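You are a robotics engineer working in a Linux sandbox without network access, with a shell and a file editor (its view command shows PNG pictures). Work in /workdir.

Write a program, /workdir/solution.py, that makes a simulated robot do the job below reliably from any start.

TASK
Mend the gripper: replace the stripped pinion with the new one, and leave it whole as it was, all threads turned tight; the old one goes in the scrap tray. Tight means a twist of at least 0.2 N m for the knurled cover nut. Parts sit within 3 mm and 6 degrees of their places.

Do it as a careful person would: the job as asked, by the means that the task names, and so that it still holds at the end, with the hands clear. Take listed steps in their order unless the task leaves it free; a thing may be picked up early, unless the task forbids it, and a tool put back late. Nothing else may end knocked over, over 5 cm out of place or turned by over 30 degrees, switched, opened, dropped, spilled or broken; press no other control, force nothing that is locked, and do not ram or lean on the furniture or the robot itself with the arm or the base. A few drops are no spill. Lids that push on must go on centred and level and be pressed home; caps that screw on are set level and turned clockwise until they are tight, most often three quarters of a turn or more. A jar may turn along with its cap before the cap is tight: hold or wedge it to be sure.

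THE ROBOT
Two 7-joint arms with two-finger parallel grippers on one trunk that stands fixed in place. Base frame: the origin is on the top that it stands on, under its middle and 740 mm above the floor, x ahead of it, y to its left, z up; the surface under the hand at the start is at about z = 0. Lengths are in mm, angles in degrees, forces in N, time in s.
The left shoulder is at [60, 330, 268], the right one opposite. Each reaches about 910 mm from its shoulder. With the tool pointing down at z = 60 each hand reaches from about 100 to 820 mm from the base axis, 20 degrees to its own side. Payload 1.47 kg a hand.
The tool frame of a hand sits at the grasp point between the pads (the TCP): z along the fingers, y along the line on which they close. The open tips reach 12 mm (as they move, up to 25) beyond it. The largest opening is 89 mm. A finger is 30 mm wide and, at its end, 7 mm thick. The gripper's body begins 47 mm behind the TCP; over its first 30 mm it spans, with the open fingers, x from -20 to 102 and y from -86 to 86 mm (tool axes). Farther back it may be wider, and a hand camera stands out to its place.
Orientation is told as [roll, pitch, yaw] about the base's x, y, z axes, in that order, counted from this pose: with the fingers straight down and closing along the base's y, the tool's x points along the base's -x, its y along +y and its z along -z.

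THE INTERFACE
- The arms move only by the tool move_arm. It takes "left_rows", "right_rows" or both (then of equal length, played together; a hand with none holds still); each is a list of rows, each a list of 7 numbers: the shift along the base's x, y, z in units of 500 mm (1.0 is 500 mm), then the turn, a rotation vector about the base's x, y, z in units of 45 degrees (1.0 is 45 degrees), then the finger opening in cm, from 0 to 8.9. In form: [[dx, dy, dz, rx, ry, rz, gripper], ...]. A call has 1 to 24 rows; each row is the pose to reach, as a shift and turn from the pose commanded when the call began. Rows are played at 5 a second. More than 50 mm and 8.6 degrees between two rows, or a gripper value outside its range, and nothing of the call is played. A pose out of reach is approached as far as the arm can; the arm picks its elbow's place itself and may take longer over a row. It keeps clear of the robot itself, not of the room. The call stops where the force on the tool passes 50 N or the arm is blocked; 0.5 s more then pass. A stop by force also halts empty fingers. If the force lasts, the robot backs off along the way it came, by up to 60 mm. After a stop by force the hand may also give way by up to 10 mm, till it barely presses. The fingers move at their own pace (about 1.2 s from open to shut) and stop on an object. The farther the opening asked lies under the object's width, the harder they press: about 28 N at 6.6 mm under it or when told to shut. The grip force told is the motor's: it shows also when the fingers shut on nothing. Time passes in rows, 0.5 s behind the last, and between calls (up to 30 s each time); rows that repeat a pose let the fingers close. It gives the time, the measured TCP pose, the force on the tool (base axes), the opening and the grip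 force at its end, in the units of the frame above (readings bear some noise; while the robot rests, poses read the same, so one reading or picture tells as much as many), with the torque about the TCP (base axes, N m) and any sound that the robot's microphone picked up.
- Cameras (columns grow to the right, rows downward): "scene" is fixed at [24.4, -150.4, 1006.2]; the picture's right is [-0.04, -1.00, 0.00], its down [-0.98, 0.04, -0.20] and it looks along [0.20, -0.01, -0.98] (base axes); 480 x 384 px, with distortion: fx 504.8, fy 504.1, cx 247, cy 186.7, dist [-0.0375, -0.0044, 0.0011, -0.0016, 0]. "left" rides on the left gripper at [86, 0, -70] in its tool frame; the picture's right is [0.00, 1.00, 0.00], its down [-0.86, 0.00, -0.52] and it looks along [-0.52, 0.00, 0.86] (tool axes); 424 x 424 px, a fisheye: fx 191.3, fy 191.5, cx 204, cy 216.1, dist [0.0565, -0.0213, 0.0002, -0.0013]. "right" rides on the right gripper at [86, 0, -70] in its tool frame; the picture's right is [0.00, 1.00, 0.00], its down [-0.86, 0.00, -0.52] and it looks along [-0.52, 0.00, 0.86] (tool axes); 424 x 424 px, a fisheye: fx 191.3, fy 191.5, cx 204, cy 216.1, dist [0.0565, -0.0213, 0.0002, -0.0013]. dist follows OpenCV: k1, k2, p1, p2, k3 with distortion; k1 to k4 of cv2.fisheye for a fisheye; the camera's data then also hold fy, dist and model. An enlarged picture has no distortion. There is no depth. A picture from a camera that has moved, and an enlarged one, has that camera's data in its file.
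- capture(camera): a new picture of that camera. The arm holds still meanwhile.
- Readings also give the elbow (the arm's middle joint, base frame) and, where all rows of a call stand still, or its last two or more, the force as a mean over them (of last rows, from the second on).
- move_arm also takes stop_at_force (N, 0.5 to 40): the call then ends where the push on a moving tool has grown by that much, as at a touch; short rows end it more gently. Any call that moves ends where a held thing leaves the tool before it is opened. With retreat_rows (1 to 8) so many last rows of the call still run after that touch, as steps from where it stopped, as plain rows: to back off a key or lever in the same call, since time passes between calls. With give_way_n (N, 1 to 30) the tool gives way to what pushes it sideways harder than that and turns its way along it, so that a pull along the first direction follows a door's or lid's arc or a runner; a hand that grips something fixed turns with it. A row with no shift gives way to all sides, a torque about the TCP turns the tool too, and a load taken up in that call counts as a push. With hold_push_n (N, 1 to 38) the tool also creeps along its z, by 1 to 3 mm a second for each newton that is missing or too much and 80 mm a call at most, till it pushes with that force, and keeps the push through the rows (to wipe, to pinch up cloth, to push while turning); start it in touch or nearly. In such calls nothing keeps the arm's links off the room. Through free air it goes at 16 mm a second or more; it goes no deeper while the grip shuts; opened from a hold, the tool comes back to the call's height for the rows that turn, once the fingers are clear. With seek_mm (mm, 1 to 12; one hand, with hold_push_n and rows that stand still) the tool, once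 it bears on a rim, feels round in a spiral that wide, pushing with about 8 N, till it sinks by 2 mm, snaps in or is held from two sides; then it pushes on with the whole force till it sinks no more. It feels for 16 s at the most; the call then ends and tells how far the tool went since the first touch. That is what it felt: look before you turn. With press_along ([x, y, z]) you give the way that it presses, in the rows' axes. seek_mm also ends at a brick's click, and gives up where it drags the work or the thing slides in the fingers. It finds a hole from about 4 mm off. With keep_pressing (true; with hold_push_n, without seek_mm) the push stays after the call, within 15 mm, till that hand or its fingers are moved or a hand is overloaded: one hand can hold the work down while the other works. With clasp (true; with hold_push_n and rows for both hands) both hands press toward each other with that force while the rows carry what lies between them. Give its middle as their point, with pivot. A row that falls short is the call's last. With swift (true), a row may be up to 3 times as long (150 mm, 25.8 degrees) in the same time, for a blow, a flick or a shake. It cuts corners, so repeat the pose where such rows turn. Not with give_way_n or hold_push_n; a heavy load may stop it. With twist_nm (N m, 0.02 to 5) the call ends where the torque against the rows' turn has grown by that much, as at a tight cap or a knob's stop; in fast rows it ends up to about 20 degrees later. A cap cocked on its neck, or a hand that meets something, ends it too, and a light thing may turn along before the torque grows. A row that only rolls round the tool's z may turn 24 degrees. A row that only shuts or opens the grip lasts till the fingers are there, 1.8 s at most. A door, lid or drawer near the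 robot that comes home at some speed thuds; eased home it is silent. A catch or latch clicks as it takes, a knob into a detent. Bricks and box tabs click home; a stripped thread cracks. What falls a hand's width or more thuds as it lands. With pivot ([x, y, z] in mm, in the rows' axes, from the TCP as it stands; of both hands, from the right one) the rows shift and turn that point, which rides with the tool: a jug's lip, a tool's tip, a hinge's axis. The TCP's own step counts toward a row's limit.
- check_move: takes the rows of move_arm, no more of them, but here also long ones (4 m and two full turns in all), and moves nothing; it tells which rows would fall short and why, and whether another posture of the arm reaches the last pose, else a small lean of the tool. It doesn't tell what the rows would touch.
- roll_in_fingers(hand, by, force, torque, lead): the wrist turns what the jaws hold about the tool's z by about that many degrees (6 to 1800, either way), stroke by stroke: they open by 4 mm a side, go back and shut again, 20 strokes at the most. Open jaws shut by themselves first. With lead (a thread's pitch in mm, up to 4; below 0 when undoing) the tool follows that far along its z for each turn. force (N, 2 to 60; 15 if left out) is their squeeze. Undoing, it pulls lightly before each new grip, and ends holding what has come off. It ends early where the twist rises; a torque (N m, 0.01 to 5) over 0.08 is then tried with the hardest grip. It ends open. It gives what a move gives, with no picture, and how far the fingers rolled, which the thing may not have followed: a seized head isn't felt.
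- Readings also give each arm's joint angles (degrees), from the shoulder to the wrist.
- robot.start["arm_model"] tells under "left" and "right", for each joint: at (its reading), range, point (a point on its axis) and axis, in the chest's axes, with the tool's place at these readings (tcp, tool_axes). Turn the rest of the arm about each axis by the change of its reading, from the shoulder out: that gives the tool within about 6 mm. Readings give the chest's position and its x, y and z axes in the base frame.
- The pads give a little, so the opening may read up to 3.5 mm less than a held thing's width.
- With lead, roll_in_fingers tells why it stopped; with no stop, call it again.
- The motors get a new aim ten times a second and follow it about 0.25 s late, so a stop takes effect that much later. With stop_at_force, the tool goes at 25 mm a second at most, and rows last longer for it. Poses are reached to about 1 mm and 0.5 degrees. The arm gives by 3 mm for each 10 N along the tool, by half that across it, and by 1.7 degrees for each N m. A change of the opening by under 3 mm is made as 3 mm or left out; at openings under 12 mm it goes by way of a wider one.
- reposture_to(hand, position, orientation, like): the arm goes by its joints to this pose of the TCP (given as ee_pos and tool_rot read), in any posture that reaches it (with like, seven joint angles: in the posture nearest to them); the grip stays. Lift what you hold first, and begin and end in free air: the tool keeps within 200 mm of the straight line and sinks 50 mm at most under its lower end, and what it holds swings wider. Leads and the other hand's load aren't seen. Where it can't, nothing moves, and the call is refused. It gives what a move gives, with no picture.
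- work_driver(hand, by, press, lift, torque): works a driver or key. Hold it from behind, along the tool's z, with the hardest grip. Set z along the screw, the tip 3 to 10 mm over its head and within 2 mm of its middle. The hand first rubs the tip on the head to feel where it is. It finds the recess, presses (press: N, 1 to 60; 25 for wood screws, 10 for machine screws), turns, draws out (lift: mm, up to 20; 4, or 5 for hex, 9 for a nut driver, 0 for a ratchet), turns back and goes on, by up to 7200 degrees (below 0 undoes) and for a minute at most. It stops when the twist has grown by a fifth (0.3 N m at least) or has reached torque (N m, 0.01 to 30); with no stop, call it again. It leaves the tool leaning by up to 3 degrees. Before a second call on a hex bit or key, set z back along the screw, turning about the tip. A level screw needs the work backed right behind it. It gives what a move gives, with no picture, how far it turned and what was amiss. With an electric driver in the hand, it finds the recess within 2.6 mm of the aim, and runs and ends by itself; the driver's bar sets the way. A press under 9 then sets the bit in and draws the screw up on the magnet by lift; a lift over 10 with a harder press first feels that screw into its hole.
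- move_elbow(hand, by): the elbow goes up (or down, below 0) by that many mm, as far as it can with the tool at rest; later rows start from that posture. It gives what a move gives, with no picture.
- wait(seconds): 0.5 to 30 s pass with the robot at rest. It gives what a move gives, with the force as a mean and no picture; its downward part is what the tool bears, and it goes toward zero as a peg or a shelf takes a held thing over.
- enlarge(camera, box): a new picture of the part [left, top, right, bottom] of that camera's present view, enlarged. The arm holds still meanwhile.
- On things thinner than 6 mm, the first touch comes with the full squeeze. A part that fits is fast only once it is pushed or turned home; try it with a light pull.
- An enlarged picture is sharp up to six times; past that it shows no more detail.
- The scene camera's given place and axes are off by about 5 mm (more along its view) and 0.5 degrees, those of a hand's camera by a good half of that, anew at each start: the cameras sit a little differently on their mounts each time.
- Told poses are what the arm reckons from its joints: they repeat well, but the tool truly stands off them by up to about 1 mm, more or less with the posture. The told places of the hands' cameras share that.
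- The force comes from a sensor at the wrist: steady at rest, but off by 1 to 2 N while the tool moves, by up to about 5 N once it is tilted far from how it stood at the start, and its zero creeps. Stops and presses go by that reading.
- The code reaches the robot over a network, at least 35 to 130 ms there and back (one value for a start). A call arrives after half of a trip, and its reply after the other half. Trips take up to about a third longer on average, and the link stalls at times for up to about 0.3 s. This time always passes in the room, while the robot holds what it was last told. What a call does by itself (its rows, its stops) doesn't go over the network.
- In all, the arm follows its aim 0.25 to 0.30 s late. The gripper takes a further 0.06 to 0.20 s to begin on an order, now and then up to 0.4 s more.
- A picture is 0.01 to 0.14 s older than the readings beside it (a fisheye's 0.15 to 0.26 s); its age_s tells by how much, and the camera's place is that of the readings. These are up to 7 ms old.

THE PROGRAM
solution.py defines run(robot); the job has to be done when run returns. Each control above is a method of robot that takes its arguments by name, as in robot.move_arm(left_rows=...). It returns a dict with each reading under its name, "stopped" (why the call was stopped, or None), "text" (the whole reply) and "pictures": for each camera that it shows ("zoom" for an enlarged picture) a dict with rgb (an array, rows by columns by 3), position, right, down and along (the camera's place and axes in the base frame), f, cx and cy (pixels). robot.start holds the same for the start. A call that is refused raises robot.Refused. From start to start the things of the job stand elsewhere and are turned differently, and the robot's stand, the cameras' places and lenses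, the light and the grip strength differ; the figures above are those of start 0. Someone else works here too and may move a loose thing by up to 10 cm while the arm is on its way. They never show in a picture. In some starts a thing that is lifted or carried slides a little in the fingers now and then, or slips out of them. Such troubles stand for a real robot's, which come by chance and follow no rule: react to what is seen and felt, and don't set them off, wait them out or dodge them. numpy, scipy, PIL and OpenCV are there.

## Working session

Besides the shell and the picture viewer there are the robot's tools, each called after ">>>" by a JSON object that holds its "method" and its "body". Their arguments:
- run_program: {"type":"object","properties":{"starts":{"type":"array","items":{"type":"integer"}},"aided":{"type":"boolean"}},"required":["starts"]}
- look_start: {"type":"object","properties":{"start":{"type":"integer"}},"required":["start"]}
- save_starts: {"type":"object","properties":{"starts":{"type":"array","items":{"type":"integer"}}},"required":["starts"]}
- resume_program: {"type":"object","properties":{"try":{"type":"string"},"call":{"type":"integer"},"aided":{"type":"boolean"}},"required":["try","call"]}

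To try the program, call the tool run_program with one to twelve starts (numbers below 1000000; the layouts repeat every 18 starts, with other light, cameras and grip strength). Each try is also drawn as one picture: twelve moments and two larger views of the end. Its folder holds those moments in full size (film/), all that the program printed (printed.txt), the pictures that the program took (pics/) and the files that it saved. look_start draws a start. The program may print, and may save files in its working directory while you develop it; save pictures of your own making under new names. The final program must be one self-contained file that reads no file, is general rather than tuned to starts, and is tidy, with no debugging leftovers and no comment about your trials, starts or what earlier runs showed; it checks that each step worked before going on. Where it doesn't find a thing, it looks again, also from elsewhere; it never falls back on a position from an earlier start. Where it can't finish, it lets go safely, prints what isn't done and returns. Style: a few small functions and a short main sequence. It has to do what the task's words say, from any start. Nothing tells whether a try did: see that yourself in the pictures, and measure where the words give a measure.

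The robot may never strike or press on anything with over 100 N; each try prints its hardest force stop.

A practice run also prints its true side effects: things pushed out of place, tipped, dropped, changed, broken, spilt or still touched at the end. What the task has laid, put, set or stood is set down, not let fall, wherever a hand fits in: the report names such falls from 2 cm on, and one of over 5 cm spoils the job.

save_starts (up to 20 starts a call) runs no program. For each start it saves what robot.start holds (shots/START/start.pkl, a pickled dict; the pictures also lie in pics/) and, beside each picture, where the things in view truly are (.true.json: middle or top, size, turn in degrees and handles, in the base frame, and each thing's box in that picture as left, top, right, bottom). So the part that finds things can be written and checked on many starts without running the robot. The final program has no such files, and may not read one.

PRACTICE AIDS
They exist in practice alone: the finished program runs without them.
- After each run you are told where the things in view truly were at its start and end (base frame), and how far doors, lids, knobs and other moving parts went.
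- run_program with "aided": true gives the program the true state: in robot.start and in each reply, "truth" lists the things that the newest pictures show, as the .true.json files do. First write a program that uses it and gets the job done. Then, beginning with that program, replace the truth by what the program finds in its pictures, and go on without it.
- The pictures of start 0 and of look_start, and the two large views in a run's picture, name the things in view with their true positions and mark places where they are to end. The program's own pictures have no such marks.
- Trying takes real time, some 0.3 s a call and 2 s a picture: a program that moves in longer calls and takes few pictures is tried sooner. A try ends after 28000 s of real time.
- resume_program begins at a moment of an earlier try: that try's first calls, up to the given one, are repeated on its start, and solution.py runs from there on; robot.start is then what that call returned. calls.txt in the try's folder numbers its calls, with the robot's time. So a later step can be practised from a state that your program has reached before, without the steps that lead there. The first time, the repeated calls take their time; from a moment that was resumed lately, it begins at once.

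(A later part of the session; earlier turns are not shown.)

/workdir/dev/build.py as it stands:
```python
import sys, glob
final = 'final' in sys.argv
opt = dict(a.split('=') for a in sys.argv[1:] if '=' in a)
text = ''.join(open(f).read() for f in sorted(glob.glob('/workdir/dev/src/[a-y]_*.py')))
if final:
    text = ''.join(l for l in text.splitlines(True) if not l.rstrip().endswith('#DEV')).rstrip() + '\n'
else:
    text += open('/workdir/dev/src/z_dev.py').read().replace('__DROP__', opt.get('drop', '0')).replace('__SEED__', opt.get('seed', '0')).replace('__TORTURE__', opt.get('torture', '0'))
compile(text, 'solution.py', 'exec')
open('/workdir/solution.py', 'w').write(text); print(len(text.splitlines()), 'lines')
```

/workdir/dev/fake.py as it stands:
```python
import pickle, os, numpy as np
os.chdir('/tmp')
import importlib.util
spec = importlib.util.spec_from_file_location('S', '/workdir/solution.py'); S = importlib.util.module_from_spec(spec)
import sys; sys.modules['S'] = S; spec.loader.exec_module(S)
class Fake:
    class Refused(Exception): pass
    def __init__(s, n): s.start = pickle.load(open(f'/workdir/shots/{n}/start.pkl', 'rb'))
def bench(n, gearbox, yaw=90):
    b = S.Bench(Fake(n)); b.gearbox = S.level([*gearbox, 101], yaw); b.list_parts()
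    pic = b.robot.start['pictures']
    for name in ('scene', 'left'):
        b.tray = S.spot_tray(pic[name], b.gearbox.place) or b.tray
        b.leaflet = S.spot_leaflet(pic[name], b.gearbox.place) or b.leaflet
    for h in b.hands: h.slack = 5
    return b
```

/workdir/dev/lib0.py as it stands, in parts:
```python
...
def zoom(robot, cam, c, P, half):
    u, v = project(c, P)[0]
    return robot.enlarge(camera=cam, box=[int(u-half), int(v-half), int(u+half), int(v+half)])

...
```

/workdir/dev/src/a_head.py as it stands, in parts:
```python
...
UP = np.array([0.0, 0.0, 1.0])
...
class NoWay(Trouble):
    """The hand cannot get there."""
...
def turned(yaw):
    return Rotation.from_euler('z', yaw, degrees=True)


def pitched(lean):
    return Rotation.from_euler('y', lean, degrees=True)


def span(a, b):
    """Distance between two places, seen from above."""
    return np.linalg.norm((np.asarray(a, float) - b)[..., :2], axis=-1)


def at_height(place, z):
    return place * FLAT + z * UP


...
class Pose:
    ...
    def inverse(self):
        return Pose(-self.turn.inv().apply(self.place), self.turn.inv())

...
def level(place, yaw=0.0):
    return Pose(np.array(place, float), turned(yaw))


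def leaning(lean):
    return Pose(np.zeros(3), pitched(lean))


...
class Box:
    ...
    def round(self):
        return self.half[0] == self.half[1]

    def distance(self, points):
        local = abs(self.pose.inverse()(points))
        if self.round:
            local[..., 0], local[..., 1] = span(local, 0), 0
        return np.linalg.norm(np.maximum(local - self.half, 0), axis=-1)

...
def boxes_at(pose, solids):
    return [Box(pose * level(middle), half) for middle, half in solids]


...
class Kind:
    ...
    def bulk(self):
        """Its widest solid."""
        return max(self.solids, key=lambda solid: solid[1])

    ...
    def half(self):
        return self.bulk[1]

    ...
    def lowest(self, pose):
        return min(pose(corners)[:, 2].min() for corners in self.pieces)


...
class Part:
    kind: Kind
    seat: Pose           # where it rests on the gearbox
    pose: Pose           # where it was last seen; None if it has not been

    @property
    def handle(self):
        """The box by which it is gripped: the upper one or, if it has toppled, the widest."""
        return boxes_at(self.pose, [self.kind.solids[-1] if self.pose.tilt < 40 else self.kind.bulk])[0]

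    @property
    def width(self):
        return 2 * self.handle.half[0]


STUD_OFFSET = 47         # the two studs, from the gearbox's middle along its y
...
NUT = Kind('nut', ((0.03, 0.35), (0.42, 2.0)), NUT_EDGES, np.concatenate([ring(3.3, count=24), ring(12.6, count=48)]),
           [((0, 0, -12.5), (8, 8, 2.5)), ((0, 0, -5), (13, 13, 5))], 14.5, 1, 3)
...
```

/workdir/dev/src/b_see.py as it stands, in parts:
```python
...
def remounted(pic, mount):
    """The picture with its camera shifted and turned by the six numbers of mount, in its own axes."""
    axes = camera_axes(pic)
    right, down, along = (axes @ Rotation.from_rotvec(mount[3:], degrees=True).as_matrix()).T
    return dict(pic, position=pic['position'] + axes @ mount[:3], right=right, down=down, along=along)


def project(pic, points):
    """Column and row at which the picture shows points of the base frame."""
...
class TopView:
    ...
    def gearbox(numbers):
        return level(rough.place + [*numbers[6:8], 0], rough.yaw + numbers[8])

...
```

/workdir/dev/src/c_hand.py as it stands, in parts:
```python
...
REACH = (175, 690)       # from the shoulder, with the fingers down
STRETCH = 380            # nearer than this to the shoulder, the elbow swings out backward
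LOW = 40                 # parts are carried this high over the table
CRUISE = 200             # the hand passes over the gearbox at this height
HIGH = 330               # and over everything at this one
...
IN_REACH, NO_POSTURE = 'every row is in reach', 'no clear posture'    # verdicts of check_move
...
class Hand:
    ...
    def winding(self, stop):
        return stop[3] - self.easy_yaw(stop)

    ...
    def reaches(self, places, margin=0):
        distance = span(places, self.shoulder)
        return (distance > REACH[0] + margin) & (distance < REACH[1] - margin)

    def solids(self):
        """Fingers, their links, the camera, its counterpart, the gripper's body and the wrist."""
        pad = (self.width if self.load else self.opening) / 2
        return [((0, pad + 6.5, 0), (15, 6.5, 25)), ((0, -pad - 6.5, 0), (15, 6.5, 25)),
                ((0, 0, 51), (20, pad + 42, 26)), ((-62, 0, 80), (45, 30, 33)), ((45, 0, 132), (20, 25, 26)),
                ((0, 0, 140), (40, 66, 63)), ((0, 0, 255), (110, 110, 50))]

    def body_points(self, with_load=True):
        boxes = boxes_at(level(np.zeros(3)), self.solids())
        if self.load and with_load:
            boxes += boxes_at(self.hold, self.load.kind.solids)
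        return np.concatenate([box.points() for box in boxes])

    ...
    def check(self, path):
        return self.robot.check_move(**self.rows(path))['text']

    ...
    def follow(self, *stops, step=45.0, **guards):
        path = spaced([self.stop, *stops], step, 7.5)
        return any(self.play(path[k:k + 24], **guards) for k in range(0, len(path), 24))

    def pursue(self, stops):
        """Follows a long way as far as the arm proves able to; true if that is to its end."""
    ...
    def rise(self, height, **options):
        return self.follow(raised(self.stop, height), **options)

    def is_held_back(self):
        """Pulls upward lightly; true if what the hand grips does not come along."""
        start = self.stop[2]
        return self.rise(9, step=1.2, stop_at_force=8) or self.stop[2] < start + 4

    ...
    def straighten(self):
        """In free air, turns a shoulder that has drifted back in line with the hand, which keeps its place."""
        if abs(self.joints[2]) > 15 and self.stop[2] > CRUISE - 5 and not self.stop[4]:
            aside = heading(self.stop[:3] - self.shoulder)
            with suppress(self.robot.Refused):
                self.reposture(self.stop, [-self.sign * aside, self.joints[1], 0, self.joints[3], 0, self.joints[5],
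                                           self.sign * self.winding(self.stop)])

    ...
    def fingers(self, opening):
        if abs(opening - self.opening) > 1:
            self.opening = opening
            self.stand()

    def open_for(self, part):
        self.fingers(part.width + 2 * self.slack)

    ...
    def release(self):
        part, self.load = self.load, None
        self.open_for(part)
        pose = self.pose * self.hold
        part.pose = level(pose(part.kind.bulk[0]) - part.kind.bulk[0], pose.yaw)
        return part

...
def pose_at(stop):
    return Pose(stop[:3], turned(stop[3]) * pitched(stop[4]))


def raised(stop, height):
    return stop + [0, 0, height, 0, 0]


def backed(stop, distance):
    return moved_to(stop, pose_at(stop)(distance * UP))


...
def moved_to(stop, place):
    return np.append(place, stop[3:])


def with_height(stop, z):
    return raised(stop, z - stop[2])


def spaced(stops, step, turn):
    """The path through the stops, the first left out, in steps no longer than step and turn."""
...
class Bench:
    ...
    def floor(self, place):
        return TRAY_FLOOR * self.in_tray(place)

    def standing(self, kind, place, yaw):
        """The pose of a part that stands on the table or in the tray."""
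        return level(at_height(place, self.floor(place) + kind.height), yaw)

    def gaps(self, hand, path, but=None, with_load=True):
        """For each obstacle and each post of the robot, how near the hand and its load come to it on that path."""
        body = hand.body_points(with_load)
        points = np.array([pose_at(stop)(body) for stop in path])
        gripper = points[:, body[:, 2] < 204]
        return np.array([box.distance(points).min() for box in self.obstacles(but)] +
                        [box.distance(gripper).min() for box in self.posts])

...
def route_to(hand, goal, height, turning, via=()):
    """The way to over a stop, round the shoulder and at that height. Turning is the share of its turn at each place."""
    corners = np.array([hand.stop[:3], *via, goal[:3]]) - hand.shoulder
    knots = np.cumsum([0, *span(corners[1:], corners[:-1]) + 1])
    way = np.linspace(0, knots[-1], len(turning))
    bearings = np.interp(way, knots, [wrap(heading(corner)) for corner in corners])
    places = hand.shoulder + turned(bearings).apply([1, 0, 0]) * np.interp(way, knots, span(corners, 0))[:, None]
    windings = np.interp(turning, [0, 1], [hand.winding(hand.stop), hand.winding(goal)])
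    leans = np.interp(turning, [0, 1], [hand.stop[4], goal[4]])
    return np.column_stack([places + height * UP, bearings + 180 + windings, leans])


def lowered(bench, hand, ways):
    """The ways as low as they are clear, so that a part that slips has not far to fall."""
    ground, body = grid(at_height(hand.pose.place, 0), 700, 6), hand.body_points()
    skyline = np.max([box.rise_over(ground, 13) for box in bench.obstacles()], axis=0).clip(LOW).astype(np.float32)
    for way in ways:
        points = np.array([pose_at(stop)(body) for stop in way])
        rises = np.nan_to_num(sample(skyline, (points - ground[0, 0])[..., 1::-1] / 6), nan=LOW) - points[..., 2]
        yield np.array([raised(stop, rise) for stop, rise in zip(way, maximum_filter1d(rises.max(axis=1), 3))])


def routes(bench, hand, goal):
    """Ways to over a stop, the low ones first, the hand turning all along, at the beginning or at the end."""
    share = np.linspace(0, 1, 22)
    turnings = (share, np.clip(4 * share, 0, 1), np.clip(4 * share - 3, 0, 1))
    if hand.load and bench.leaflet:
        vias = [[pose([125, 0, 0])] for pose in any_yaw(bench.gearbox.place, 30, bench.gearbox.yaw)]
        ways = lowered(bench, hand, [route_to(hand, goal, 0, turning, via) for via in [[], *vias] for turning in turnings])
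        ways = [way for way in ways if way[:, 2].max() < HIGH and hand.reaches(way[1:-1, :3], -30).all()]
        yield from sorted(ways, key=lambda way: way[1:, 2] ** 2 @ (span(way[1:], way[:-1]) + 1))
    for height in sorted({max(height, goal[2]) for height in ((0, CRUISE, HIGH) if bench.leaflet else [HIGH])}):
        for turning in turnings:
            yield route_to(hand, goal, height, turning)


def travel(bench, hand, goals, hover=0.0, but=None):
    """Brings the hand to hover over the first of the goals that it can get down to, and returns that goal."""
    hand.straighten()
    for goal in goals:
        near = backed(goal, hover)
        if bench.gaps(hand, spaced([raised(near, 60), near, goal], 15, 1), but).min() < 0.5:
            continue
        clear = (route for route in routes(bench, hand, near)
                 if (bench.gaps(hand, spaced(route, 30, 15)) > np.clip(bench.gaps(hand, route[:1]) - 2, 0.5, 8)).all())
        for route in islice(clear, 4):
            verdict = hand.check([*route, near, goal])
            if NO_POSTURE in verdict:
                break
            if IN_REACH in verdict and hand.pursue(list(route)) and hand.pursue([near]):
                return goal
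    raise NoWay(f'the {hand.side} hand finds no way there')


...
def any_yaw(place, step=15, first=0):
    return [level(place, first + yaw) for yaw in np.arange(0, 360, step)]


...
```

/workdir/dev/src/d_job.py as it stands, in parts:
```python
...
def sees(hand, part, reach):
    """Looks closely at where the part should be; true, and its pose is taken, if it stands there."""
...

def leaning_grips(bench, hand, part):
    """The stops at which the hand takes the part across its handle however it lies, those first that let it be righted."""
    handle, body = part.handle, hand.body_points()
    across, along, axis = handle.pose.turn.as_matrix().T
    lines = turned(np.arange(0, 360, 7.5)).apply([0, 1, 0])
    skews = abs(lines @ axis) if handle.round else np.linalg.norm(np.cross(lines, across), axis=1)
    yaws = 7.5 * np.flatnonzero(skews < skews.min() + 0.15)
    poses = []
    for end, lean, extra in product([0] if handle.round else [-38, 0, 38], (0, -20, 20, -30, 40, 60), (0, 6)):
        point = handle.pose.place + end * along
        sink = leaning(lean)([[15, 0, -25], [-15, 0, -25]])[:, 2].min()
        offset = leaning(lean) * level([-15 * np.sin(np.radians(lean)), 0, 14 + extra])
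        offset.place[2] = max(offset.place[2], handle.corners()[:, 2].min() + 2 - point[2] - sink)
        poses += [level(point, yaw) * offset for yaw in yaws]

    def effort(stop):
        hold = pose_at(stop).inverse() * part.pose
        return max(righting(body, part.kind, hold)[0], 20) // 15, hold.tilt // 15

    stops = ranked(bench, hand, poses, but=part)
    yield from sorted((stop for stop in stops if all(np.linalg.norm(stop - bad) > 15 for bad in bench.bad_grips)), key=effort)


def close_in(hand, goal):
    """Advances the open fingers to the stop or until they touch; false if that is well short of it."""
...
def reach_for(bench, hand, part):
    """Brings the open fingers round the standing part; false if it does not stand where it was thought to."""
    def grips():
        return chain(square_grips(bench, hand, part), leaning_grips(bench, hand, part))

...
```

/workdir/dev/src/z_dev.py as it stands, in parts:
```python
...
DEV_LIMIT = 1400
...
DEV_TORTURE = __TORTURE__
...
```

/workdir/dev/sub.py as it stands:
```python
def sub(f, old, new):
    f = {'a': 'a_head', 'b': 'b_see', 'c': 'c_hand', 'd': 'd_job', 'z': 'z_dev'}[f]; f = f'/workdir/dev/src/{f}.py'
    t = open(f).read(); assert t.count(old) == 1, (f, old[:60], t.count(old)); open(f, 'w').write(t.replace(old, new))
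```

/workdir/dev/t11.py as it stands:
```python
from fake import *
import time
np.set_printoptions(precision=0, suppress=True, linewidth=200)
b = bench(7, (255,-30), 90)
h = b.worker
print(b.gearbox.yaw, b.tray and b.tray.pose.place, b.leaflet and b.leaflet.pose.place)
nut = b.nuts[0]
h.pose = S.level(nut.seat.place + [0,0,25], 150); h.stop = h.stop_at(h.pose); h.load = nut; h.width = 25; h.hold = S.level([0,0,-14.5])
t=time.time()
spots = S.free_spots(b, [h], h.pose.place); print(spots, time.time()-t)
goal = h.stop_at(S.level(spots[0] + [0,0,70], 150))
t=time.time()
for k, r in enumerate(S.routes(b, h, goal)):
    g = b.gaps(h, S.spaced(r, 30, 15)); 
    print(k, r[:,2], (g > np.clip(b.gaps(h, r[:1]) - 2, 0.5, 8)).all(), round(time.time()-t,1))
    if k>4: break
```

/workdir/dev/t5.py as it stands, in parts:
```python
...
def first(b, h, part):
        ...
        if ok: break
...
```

```bash
cd /workdir/dev; cp -r src src_bak_034; cat > e7.py <<'E'
from sub import sub
sub('a', '''    pose: Pose           # where it was last seen; None if it has not been

    @property
    def handle(self):
        """The box by which it is gripped: the upper one or, if it has toppled, the widest."""
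        return boxes_at(self.pose, [self.kind.solids[-1] if self.pose.tilt < 40 else self.kind.bulk])[0]

    @property
    def width(self):
        return 2 * self.handle.half[0]
''', '''    pose: Pose           # where it was last seen; None if it has not been
    makeshift: tuple = None   # the solid by which it is gripped after a fall, in place of its top one

    @property
    def handle(self):
        return self.makeshift or self.kind.solids[-1]

    @property
    def width(self):
        return 2 * self.handle[1][0]
''')
sub('c', '''STRETCH = 380 ''', '''SHOULDER_HEIGHT = 268
WRIST_PLACE = (76, 247)  # the wrist's middle, off the tool's axis and along it
ARM_LENGTH = 640         # from the shoulder to there, with the elbow not quite straight
STRETCH = 380 ''')
sub('c', '''    def solids(self):
''', '''    def is_long_enough(self, path):
        shoulders = np.array([pose_at(stop).inverse()(at_height(self.shoulder, SHOULDER_HEIGHT)) for stop in path])
        return (np.hypot(span(shoulders, 0) - WRIST_PLACE[0], shoulders[:, 2] - WRIST_PLACE[1]) < ARM_LENGTH).all()

    def solids(self):
''')
sub('c', '''        pose = self.pose * self.hold
        part.pose = level(pose(part.kind.bulk[0]) - part.kind.bulk[0], pose.yaw)
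''', '''        pose = self.pose * self.hold
        part.pose, part.makeshift = level(pose(part.kind.bulk[0]) - part.kind.bulk[0], pose.yaw), None
''')
sub('c', '''"""The way to over a stop, round the shoulder and at that height. Turning is the share of its turn at each place."""''',
 '''"""The way to over a stop, round the shoulder and no lower than height. Turning is the share of its turn at each place."""''')
sub('c', '''    return np.column_stack([places + height * UP, bearings + 180 + windings, leans])
''', '''    places[:, 2] = np.linspace(hand.stop[2], goal[2], len(turning)).clip(height)
    return np.column_stack([places, bearings + 180 + windings, leans])
''')
sub('c', '''    """Ways to over a stop, the low ones first, the hand turning all along, at the beginning or at the end."""
    share = np.linspace(0, 1, 22)
    turnings = (share, np.clip(4 * share, 0, 1), np.clip(4 * share - 3, 0, 1))
    if hand.load and bench.leaflet:
        vias = [[pose([125, 0, 0])] for pose in any_yaw(bench.gearbox.place, 30, bench.gearbox.yaw)]
        ways = lowered(bench, hand, [route_to(hand, goal, 0, turning, via) for via in [[], *vias] for turning in turnings])
        ways = [way for way in ways if way[:, 2].max() < HIGH and hand.reaches(way[1:-1, :3], -30).all()]
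        yield from sorted(ways, key=lambda way: way[1:, 2] ** 2 @ (span(way[1:], way[:-1]) + 1))
    for height in sorted({max(height, goal[2]) for height in ((0, CRUISE, HIGH) if bench.leaflet else [HIGH])}):
        for turning in turnings:
            yield route_to(hand, goal, height, turning)
''', '''    """Ways to over a stop, the hand turning all along, at the beginning or at the end; with a load, the low ones first."""
    def low():
        vias = [[pose([125, 0, 0])] for pose in any_yaw(bench.gearbox.place, 30, bench.gearbox.yaw)]
        ways = lowered(bench, hand, [route_to(hand, goal, 0, turning, via) for via in [[], *vias] for turning in turnings])
        ways = [way for way in ways if way[:, 2].max() < HIGH and hand.reaches(way[1:-1, :3], -30).all()]
        yield from sorted(ways, key=lambda way: way[1:, 2] ** 2 @ (span(way[1:], way[:-1]) + 1))

    def high(*heights):
        heights = sorted({max(height, min(hand.stop[2], goal[2])) for height in heights})
        return (route_to(hand, goal, height, turning) for height in heights for turning in turnings)

    share = np.linspace(0, 1, 22)
    turnings = (share, np.clip(4 * share, 0, 1), np.clip(4 * share - 3, 0, 1))
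    if not bench.leaflet:
        return high(HIGH)
    return chain(low(), high(CRUISE, HIGH)) if hand.load else chain(high(min(goal[2], CRUISE), CRUISE, HIGH), low())
''')
sub('c', '''        points = np.array([pose_at(stop)(body) for stop in way])
        rises''', '''        way = way * [1, 1, 0, 1, 1]
        points = np.array([pose_at(stop)(body) for stop in way])
        rises''')
sub('c', '''    hand.straighten()
    for goal in goals:
        near = backed(goal, hover)
        if bench.gaps(hand, spaced([raised(near, 60), near, goal], 15, 1), but).min() < 0.5:
            continue
        clear = (route for route in routes(bench, hand, near)
                 if (bench.gaps(hand, spaced(route, 30, 15)) > np.clip(bench.gaps(hand, route[:1]) - 2, 0.5, 8)).all())
        for route in islice(clear, 4):
            verdict = hand.check([*route, near, goal])
            if NO_POSTURE in verdict:
                break
            if IN_REACH in verdict and hand.pursue(list(route)) and hand.pursue([near]):
                return goal
    raise NoWay(f'the {hand.side} hand finds no way there')
''', '''    def is_free(goal):
        path = spaced([raised(backed(goal, hover), 60), backed(goal, hover), goal], 15, 1)
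        return hand.is_long_enough([backed(goal, hover), goal]) and bench.gaps(hand, path, but).min() > 0.5

    def is_clear(route):
        least = np.minimum(bench.gaps(hand, route[:1]), bench.gaps(hand, route[-1:], with_load=False) + 1)
        return hand.is_long_enough(route[1:]) and (bench.gaps(hand, spaced(route, 30, 15)) > np.clip(least - 2, 0.5, 8)).all()

    hand.straighten()
    for goal in islice(filter(is_free, goals), 20):
        near = backed(goal, hover)
        for route in islice(filter(is_clear, routes(bench, hand, near)), 3):
            verdict = hand.check([*route, near, goal])
            if NO_POSTURE in verdict:
                break
            if IN_REACH in verdict and hand.pursue(list(route)) and hand.pursue([near]):
                return goal
    raise NoWay(f'the {hand.side} hand finds no way there')
''')
sub('d', '''def leaning_grips(bench, hand, part):
    """The stops at which the hand takes the part across its handle however it lies, those first that let it be righted."""
    handle, body = part.handle, hand.body_points()
    across, along, axis = handle.pose.turn.as_matrix().T
    lines = turned(np.arange(0, 360, 7.5)).apply([0, 1, 0])
    skews = abs(lines @ axis) if handle.round else np.linalg.norm(np.cross(lines, across), axis=1)
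    yaws = 7.5 * np.flatnonzero(skews < skews.min() + 0.15)
    poses = []
    for end, lean, extra in product([0] if handle.round else [-38, 0, 38], (0, -20, 20, -30, 40, 60), (0, 6)):
        point = handle.pose.place + end * along
        sink = leaning(lean)([[15, 0, -25], [-15, 0, -25]])[:, 2].min()
        offset = leaning(lean) * level([-15 * np.sin(np.radians(lean)), 0, 14 + extra])
''', '''def leaning_grips(bench, hand, part, anyhow=False):
    """The stops at which the hand takes the part however it lies, across its handle or anyhow, those first that right it."""
    handle, body = boxes_at(part.pose, [part.handle])[0], hand.body_points()
    across, along, axis = handle.pose.turn.as_matrix().T
    lines = turned(np.arange(0, 360, 7.5)).apply([0, 1, 0])
    skews = abs(lines @ axis) if handle.round else np.linalg.norm(np.cross(lines, across), axis=1)
    yaws = np.arange(0, 360, 15) if anyhow and handle.round else 7.5 * np.flatnonzero(skews < skews.min() + 0.15)
    shifts = ((-8, 6), (8, 6), (0, 6)) if anyhow else ((0, 0), (0, 6))
    poses = []
    for end, lean, (aside, extra) in product([0] if handle.round else [-38, 0, 38], (0, -20, 20, -30, 40, 60), shifts):
        point = handle.pose.place + end * along
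        sink = leaning(lean)([[15, 0, -25], [-15, 0, -25]])[:, 2].min()
        offset = leaning(lean) * level([aside - 15 * np.sin(np.radians(lean)), 0, 14 + extra])
''')
E
python3 e7.py; python3 build.py torture=3 seed=1
cat > t13.py <<'E'
from t12 import *
import sys
rng = np.random.default_rng(0)
b = bench(7, (255,-30), 90); h = b.worker
for p in b.parts: p.pose = None
S.ranked = lambda bench, hand, poses, but=None: [s for s in map(hand.stop_at, poses) if abs(hand.winding(s)) < S.WRIST]
S.righting = lambda *a: (0,)
def free(g, part):
    near = S.backed(g, 50)
    return b.gaps(h, [g], part).min() > .5 and h.is_long_enough([near, g]) and b.gaps(h, S.spaced([S.raised(near, 60), near, g], 15, 1), part).min() > .5
solid = S.boxes_at(b.gearbox, S.GEARBOX_SOLIDS) + b.posts
for part, tilt in [(b.nuts[0], 0), (b.nuts[0], 90), (b.nuts[0], 180), (b.old, 0), (b.old, 122), (b.cover, 0), (b.cover, 180)]:
    k = part.kind; res = collections.Counter(); bad = []
    t = time.time()
    while sum(res.values()) < 24:
        xy = rng.uniform([-130,-130],[130,130]) if k is not S.COVER else rng.uniform([-160,-160],[160,160]); yaw = rng.uniform(0,360)
        pose = S.Pose(b.gearbox([*xy, 0]), S.turned(yaw) * S.pitched(tilt))
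        pose.place[2] -= k.lowest(pose)
        pts = np.concatenate([x.points() for x in S.boxes_at(pose, k.solids)]) if k is S.COVER else np.concatenate([pose(c) for c in k.pieces])
        if solid[2].distance(pts).min() <= 0: pose.place[2] += 8.1; pts = pts + [0,0,8.1]
        d = min(x.distance(pts).min() for x in solid[:2] + solid[3:])
        if not 0 < d < 25: continue
        part.pose = pose; r = 'none'
        for anyhow, part.makeshift in S.product((0, 1), dict.fromkeys([k.bulk] if tilt > 40 else [k.solids[-1], k.bulk])):
            h.opening = h.width = part.width + 10
            if any(free(g, part) for g in S.leaning_grips(b, h, part, anyhow)):
                r = f'any{anyhow} w{part.width}'; break
        res[r] += 1
        if r == 'none': bad.append((*xy.round().tolist(), round(d)))
    part.pose = None
    print(k.name, tilt, dict(res), bad, round(time.time()-t), flush=True)
E
timeout 550 python3 t13.py
```

```text
1627 lines
nut 0 {'none': 11, 'any0 w26': 8, 'any1 w26': 5} [(36.0, -60.0, 1), (77.0, -70.0, 24), (117.0, -10.0, 12), (119.0, -34.0, 14), (40.0, -59.0, 5), (-50.0, -60.0, 14), (94.0, -66.0, 20), (44.0, 56.0, 9), (124.0, 23.0, 19), (45.0, -47.0, 1), (123.0, 1.0, 18)] 30
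nut 90 {'none': 9, 'any1 w26': 15} [(108.0, -6.0, 7), (52.0, -54.0, 7), (-70.0, 51.0, 2), (8.0, 89.0, 15), (114.0, -29.0, 5), (-26.0, -54.0, 4), (40.0, -65.0, 6), (-82.0, -53.0, 14), (96.0, -48.0, 15)] 19
nut 180 {'any0 w26': 13, 'any1 w26': 6, 'none': 5} [(111.0, -22.0, 6), (41.0, 49.0, 3), (26.0, 75.0, 5), (20.0, 77.0, 6), (90.0, -46.0, 0)] 29
stripped pinion 0 {'any0 w16': 19, 'none': 4, 'any1 w16': 1} [(115.0, -39.0, 6), (103.0, -71.0, 22), (115.0, 13.0, 5), (106.0, -53.0, 7)] 24
stripped pinion 122 {'any1 w36': 13, 'none': 8, 'any0 w36': 3} [(37.0, -40.0, 2), (91.0, -54.0, 5), (-60.0, -74.0, 10), (117.0, -49.0, 24), (78.0, -67.0, 2), (63.0, -78.0, 13), (89.0, -55.0, 18), (121.0, -41.0, 24)] 15
cover 0 {'none': 4, 'any0 w26': 18, 'any0 w48': 1, 'any1 w26': 1} [(91.0, -66.0, 7), (107.0, -56.0, 6), (123.0, -53.0, 13), (130.0, -27.0, 6)] 17
cover 180 {'any0 w48': 19, 'none': 4, 'any1 w48': 1} [(151.0, 23.0, 22), (131.0, -46.0, 6), (19.0, 86.0, 4), (-81.0, -66.0, 2)] 9
```

```bash
cd /workdir; ls runs/034_start28/ | head -100 | tr '\n' ' '; ls runs/034_start28/pics | tail -30 | tr '\n' ' '
```

```text
calls.txt film film.png fit001.jpg fit001.pkl fit002.jpg fit002.pkl fit003.jpg fit003.pkl fit004.jpg fit004.pkl fit005.jpg fit005.pkl fit006.jpg fit006.pkl fit007.jpg fit007.pkl fit008.jpg fit008.pkl fit009.jpg fit009.pkl fit011.jpg fit011.pkl fit012.jpg fit012.pkl fit013.jpg fit013.pkl fit014.jpg fit014.pkl fit015.jpg fit015.pkl fit016.jpg fit016.pkl fit018.jpg fit018.pkl fit019.jpg fit019.pkl fit020.jpg fit020.pkl fit021.jpg fit021.pkl fit022.jpg fit022.pkl fit023.jpg fit023.pkl fit024.jpg fit024.pkl fit025.jpg fit025.pkl fit027.jpg fit027.pkl fit028.jpg fit028.pkl fit029.jpg fit029.pkl fit030.jpg fit030.pkl fit031.jpg fit031.pkl fit032.jpg fit032.pkl fit033.jpg fit033.pkl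 fit034.jpg fit034.pkl fit035.jpg fit035.pkl fit036.jpg fit036.pkl fit037.jpg fit037.pkl fit039.jpg fit039.pkl fit040.jpg fit040.pkl fit041.jpg fit041.pkl fit042.jpg fit042.pkl fit043.jpg fit043.pkl fit044.jpg fit044.pkl fit046.jpg fit046.pkl fit047.jpg fit047.pkl fit048.jpg fit048.pkl fit049.jpg fit049.pkl fit050.jpg fit050.pkl fit051.jpg fit051.pkl fit053.jpg fit053.pkl fit054.jpg fit054.pkl fit055.jpg 875_left.json 875_left.png 884_zoom.json 884_zoom.png 892_zoom.json 892_zoom.png 899_zoom.json 899_zoom.png 906_zoom.json 906_zoom.png 908_left.json 908_left.png 915_zoom.json 915_zoom.png 922_zoom.json 922_zoom.png 937_left.json 937_left.png 944_zoom.json 944_zoom.png 952_zoom.json 952_zoom.png 959_zoom.json 959_zoom.png 984_zoom.json 984_zoom.png 992_zoom.json 992_zoom.png 999_zoom.json 999_zoom.png 
```

```bash
cd /workdir; python3 - <<'E'
import glob, cv2, numpy as np
fs = sorted(glob.glob('runs/034_start28/pics/*zoom.png'), key=lambda f: int(f.split('/')[-1].split('_')[0]))[-8:]
print(fs)
ims = [cv2.resize(cv2.imread(f), (450,450)) for f in fs]
cv2.imwrite('/tmp/m.png', np.vstack([np.hstack(ims[:4]), np.hstack(ims[4:])]))
E
```

```text
['runs/034_start28/pics/1689_zoom.png', 'runs/034_start28/pics/1696_zoom.png', 'runs/034_start28/pics/1703_zoom.png', 'runs/034_start28/pics/1710_zoom.png', 'runs/034_start28/pics/1721_zoom.png', 'runs/034_start28/pics/1729_zoom.png', 'runs/034_start28/pics/1736_zoom.png', 'runs/034_start28/pics/1743_zoom.png']
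```

View /tmp/m.png

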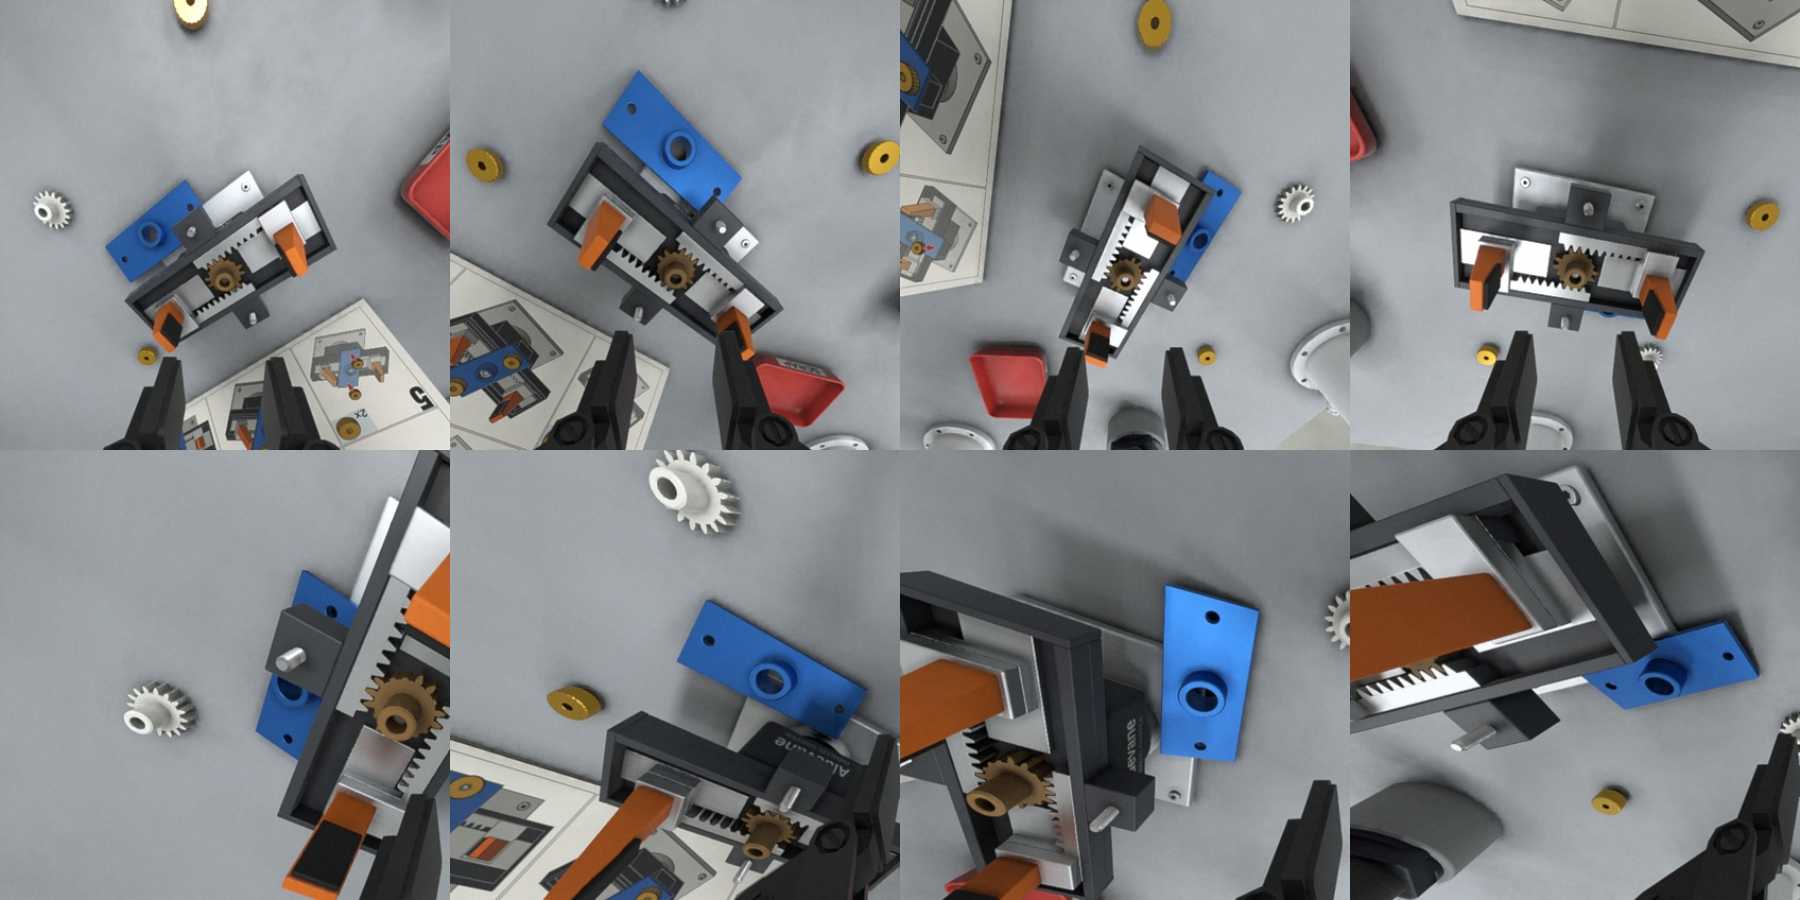

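```bash
cd /workdir/dev; cat > t14.py <<'E'
from fake import *
import cv2, json, sys
G = S.level([307.6,-88.71,101], 134.7); mount = np.array([1.59,0.03,3.43,-0.38,-0.04,-0.07])
def load(n):
    j = json.load(open(f'/workdir/runs/034_start28/pics/{n}_zoom.json'))
    pic = {k: np.array(v) if isinstance(v, list) else v for k, v in j.items()}
    pic['rgb'] = cv2.imread(f'/workdir/runs/034_start28/pics/{n}_zoom.png')
    return S.remounted(pic, mount)
solids = eval(sys.argv[1])
tiles = []
for n in (1721, 1729, 1736, 1743, 1710, 1696):
    pic = load(n); k = 660 / pic['rgb'].shape[0]
    im = cv2.resize(np.clip(255*(pic['rgb']/255.)**0.6,0,255).astype(np.uint8), (660, 660))
    for (c, h), col in zip(solids, [(0,0,255),(0,255,0),(255,0,255),(0,255,255),(255,255,0)]*3):
        for ax in range(3):
            for s1, s2 in S.product((-1,1),(-1,1)):
                a = np.insert([s1, s2], ax, -1) * np.array(h) + c; b = np.insert([s1, s2], ax, 1) * np.array(h) + c
                p = (S.project(pic, G(np.array([a, b]) - [0,0,101])) + .5) * k - .5
                cv2.line(im, tuple(int(v*16) for v in p[0]), tuple(int(v*16) for v in p[1]), col, 1, cv2.LINE_AA, 4)
    tiles.append(im)
cv2.imwrite('/tmp/m.png', np.vstack([np.hstack(tiles[:3]), np.hstack(tiles[3:])]))
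E
python3 t14.py "[((0,0,70),(92,33,11)), ((0,0,71),(12,58,10)), ((0,0,4),(62,52,4)), ((0,0,35),(38,30,24))]"
```

```text
(no output)
```

View /tmp/m.png

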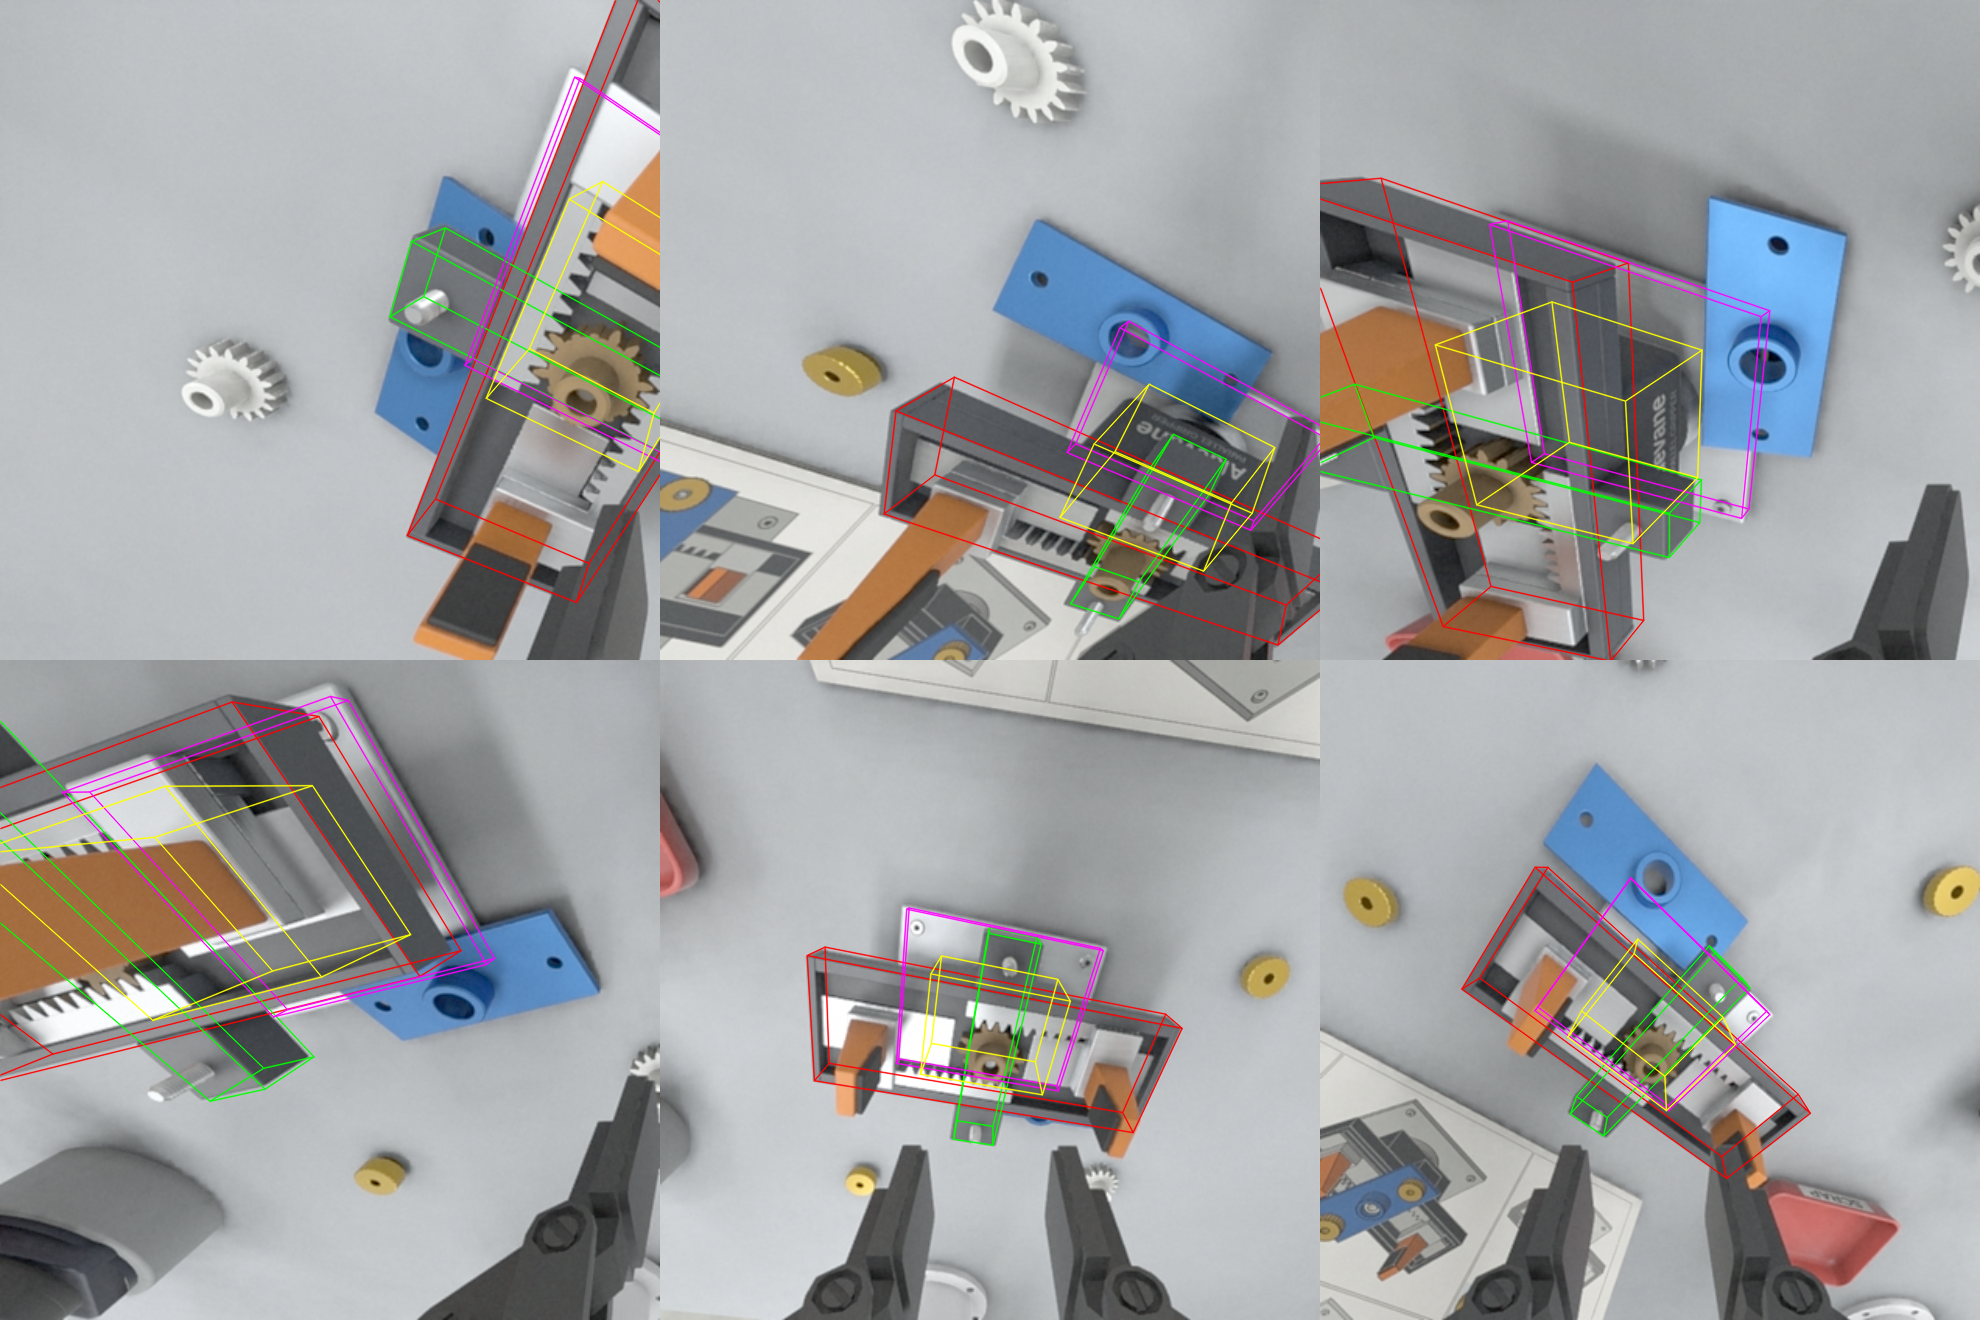

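```bash
cd /workdir/dev; cat > e8.py <<'E'
from sub import sub
sub('a', '''GEARBOX_SOLIDS = [((0, 0, -60.5), (92, 33, 40.5)), ((0, 0, -60.5), (22, 58, 40.5)), ((0, 0, -97), (52, 62, 4)),
                  ((61, 0, 9.5), (11, 15, 29.5)), ((-61, 0, 9.5), (11, 15, 29.5)),
                  *(((0, y, -13), (4, 4, 7)) for y in (-STUD_OFFSET, 0, STUD_OFFSET))]
''', '''GEARBOX_SOLIDS = [((0, 0, -97), (63, 53, 4)), ((0, 0, -70), (43, 33, 23)),               # base plate and motor
                  ((0, 0, -33.5), (93, 33, 13.5)), ((0, 0, -30.5), (12, 58, 10.5)),      # housing and lugs
                  *(((x, 0, 9.5), (11, 15, 29.5)) for x in (-61, 61)),                   # jaws
                  *(((0, y, -13), (4, 4, 7)) for y in (-STUD_OFFSET, 0, STUD_OFFSET))]   # studs and shaft
''')
sub('d', '''    hand.open_for(part)
    travel(bench, hand, (with_height(backed(stop, 50), CRUISE) for stop in grips()))
    if not sees(hand, part, 16):
        return False
    seen = part.pose
    goal = travel(bench, hand, grips(), hover=50, but=part)
    return sees(hand, part, 5) and close_in(hand, moved_to(goal, goal[:3] + part.pose.place - seen.place))
''', '''    part.makeshift = None
    hand.open_for(part)
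    with suppress(NoWay):
        travel(bench, hand, (with_height(backed(stop, 50), CRUISE) for stop in grips()))
        if sees(hand, part, 16):
            seen = part.pose
            goal = travel(bench, hand, grips(), hover=50, but=part)
            return sees(hand, part, 5) and close_in(hand, moved_to(goal, goal[:3] + part.pose.place - seen.place))
    return False
''')
sub('d', '''    pose = part.pose
    if pose.tilt < 15 and part.kind.lowest(pose) < bench.floor(pose.place) + 3:
        part.pose = bench.standing(part.kind, pose.place, pose.yaw)
        if reach_for(bench, hand, part):
            return True
        part.pose = pose
    hand.open_for(part)
    goal = travel(bench, hand, leaning_grips(bench, hand, part), hover=50, but=part)
    bench.bad_grips.append(goal)
    return close_in(hand, goal)
''', '''    kind, pose = part.kind, part.pose
    if pose.tilt < 15 and kind.lowest(pose) < bench.floor(pose.place) + 3:
        part.pose = bench.standing(kind, pose.place, pose.yaw)
        if reach_for(bench, hand, part):
            return True
        part.pose = pose
    handles = [kind.solids[-1], kind.bulk] if pose.tilt < 40 and kind is not NUT else [kind.bulk]
    for anyhow, part.makeshift in product((False, True), handles):
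        hand.open_for(part)
        with suppress(NoWay):
            bench.bad_grips.append(travel(bench, hand, leaning_grips(bench, hand, part, anyhow), hover=50, but=part))
            return close_in(hand, bench.bad_grips[-1])
    raise NoWay(f'the {hand.side} hand cannot get at the {kind.name}')
''')
sub('c', '''        """Shuts the fingers as hard as they go; true if they stop at the part's width."""
        self.fingers(0)
        return abs(self.width - part.width) < 4
''', '''        """Shuts the fingers as hard as they go; true if they stop at the part's width, or on a fallen part at all."""
        self.fingers(0)
        return abs(self.width - part.width) < 4 or bool(part.makeshift and self.width > part.width / 2)
''')
sub('d', '''One that is lost on the way is taken again; one held askew is first stood up."""''', '''One that is lost on the way is taken again; one that had toppled is first stood up."""''')
sub('d', '''            if hand.hold.tilt > 4 and deliver is not to_tray:''', '''            if (part.makeshift or hand.hold.tilt > 4) and deliver is not to_tray:''')
E
python3 e8.py; python3 build.py torture=3 seed=1; sed -i -e 's/solid = S.boxes_at(b.gearbox, S.GEARBOX_SOLIDS) + b.posts/solid = S.boxes_at(b.gearbox, S.GEARBOX_SOLIDS) + b.posts; b.tray = None/' -e 's/solid\[2\].distance/solid[0].distance/' -e 's/solid\[:2\] + solid\[3:\]/solid[1:]/' -e 's/if not 0 < d < 25: continue/if not (0 < d and (abs(xy) < np.add([93, 58], 1.5 * k.half[1])).all()): continue/' t13.py; timeout 550 python3 t13.py
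```

```text
1633 lines
nut 0 {'any0 w26': 19, 'any1 w26': 1, 'none': 4} [(58.0, 7.0, 2), (21.0, -52.0, 6), (67.0, 3.0, 11), (-84.0, -29.0, 28)] 19
nut 90 {'any1 w26': 12, 'any0 w26': 8, 'none': 4} [(55.0, 18.0, 6), (66.0, -16.0, 12), (75.0, 15.0, 16), (56.0, 38.0, 3)] 11
nut 180 {'any0 w26': 12, 'none': 6, 'any1 w26': 6} [(-85.0, 22.0, 29), (-86.0, 20.0, 30), (-78.0, 35.0, 23), (-26.0, -54.0, 8), (40.0, -65.0, 19), (56.0, -4.0, 0)] 24
stripped pinion 0 {'any0 w16': 17, 'any0 w36': 4, 'none': 3} [(66.0, -4.0, 5), (-82.0, -21.0, 21), (67.0, -17.0, 6)] 21
stripped pinion 122 {'any1 w36': 12, 'any0 w36': 9, 'none': 3} [(90.0, -46.0, 11), (-83.0, -8.0, 18), (54.0, -13.0, 6)] 9
cover 0 {'any0 w26': 23, 'none': 1} [(77.0, 10.0, 0)] 5
cover 180 {'any0 w48': 24} [] 4
```

```bash
cd /workdir/dev; cat > e9.py <<'E'
from sub import sub
sub('d', '''    """Draws the gripped part straight up; false if a light pull does not free it."""''', '''    """Draws the gripped part up, the way the hand came; false if a light pull does not free it."""''')
sub('d', '''    start = hand.stop
    if hand.is_held_back() or hand.rise(part.kind.entry + 7, step=4, stop_at_force=12):
''', '''    start, way = hand.stop, 45 if hand.stop[4] else part.kind.entry + 7
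    if hand.is_held_back() or hand.follow(backed(hand.stop, way), step=4, stop_at_force=12):
''')
sub('z', '''or self._n > 1.3 * DEV_LIMIT:''', '''or self._n > 1.3 * DEV_LIMIT or time.time() - _T0 > 60 * __MINUTES__:''')
sub('z', '''DEV_LIMIT = 1400
''', '''DEV_LIMIT = 2000; _T0 = time.time()
''')
sub('z', '''            for k in range(DEV_TORTURE):''', '''            count = int(str(DEV_TORTURE)[bench.parts.index(part)])
            for k in range(count):''')
sub('z', '''k == DEV_TORTURE - 1 else''', '''k == count - 1 else''')
sub('z', '''hand.follow(with_height(hand.stop, max(hand.stop[2], CRUISE)), stop_at_force=10)''', '''hand.follow(backed(hand.stop, 20), stop_at_force=10)''')
E
python3 e9.py; sed -i "s/.replace('__SEED__'/.replace('__MINUTES__', opt.get('minutes', '28')).replace('__SEED__'/" build.py; python3 build.py torture=11223 seed=1 minutes=32; python3 t11.py | tail -3
```

```text
1634 lines
3 [139. 139. 138. 138. 138. 133. 133. 126. 106. 106. 106. 106.  97.  97.  97.  70.  70.  70.  70.  70.  70.  70.] True 0.3
4 [139. 139. 138. 138. 138. 134. 133. 133. 127. 124. 124. 107. 106.  99.  74.  74.  70.  70.  70.  70.  70.  70.] True 0.4
5 [139. 139. 138. 138. 138. 138. 134. 133. 133. 125. 106. 106. 106. 106. 106. 106. 106. 106.  70.  70.  70.  70.] True 0.4
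```

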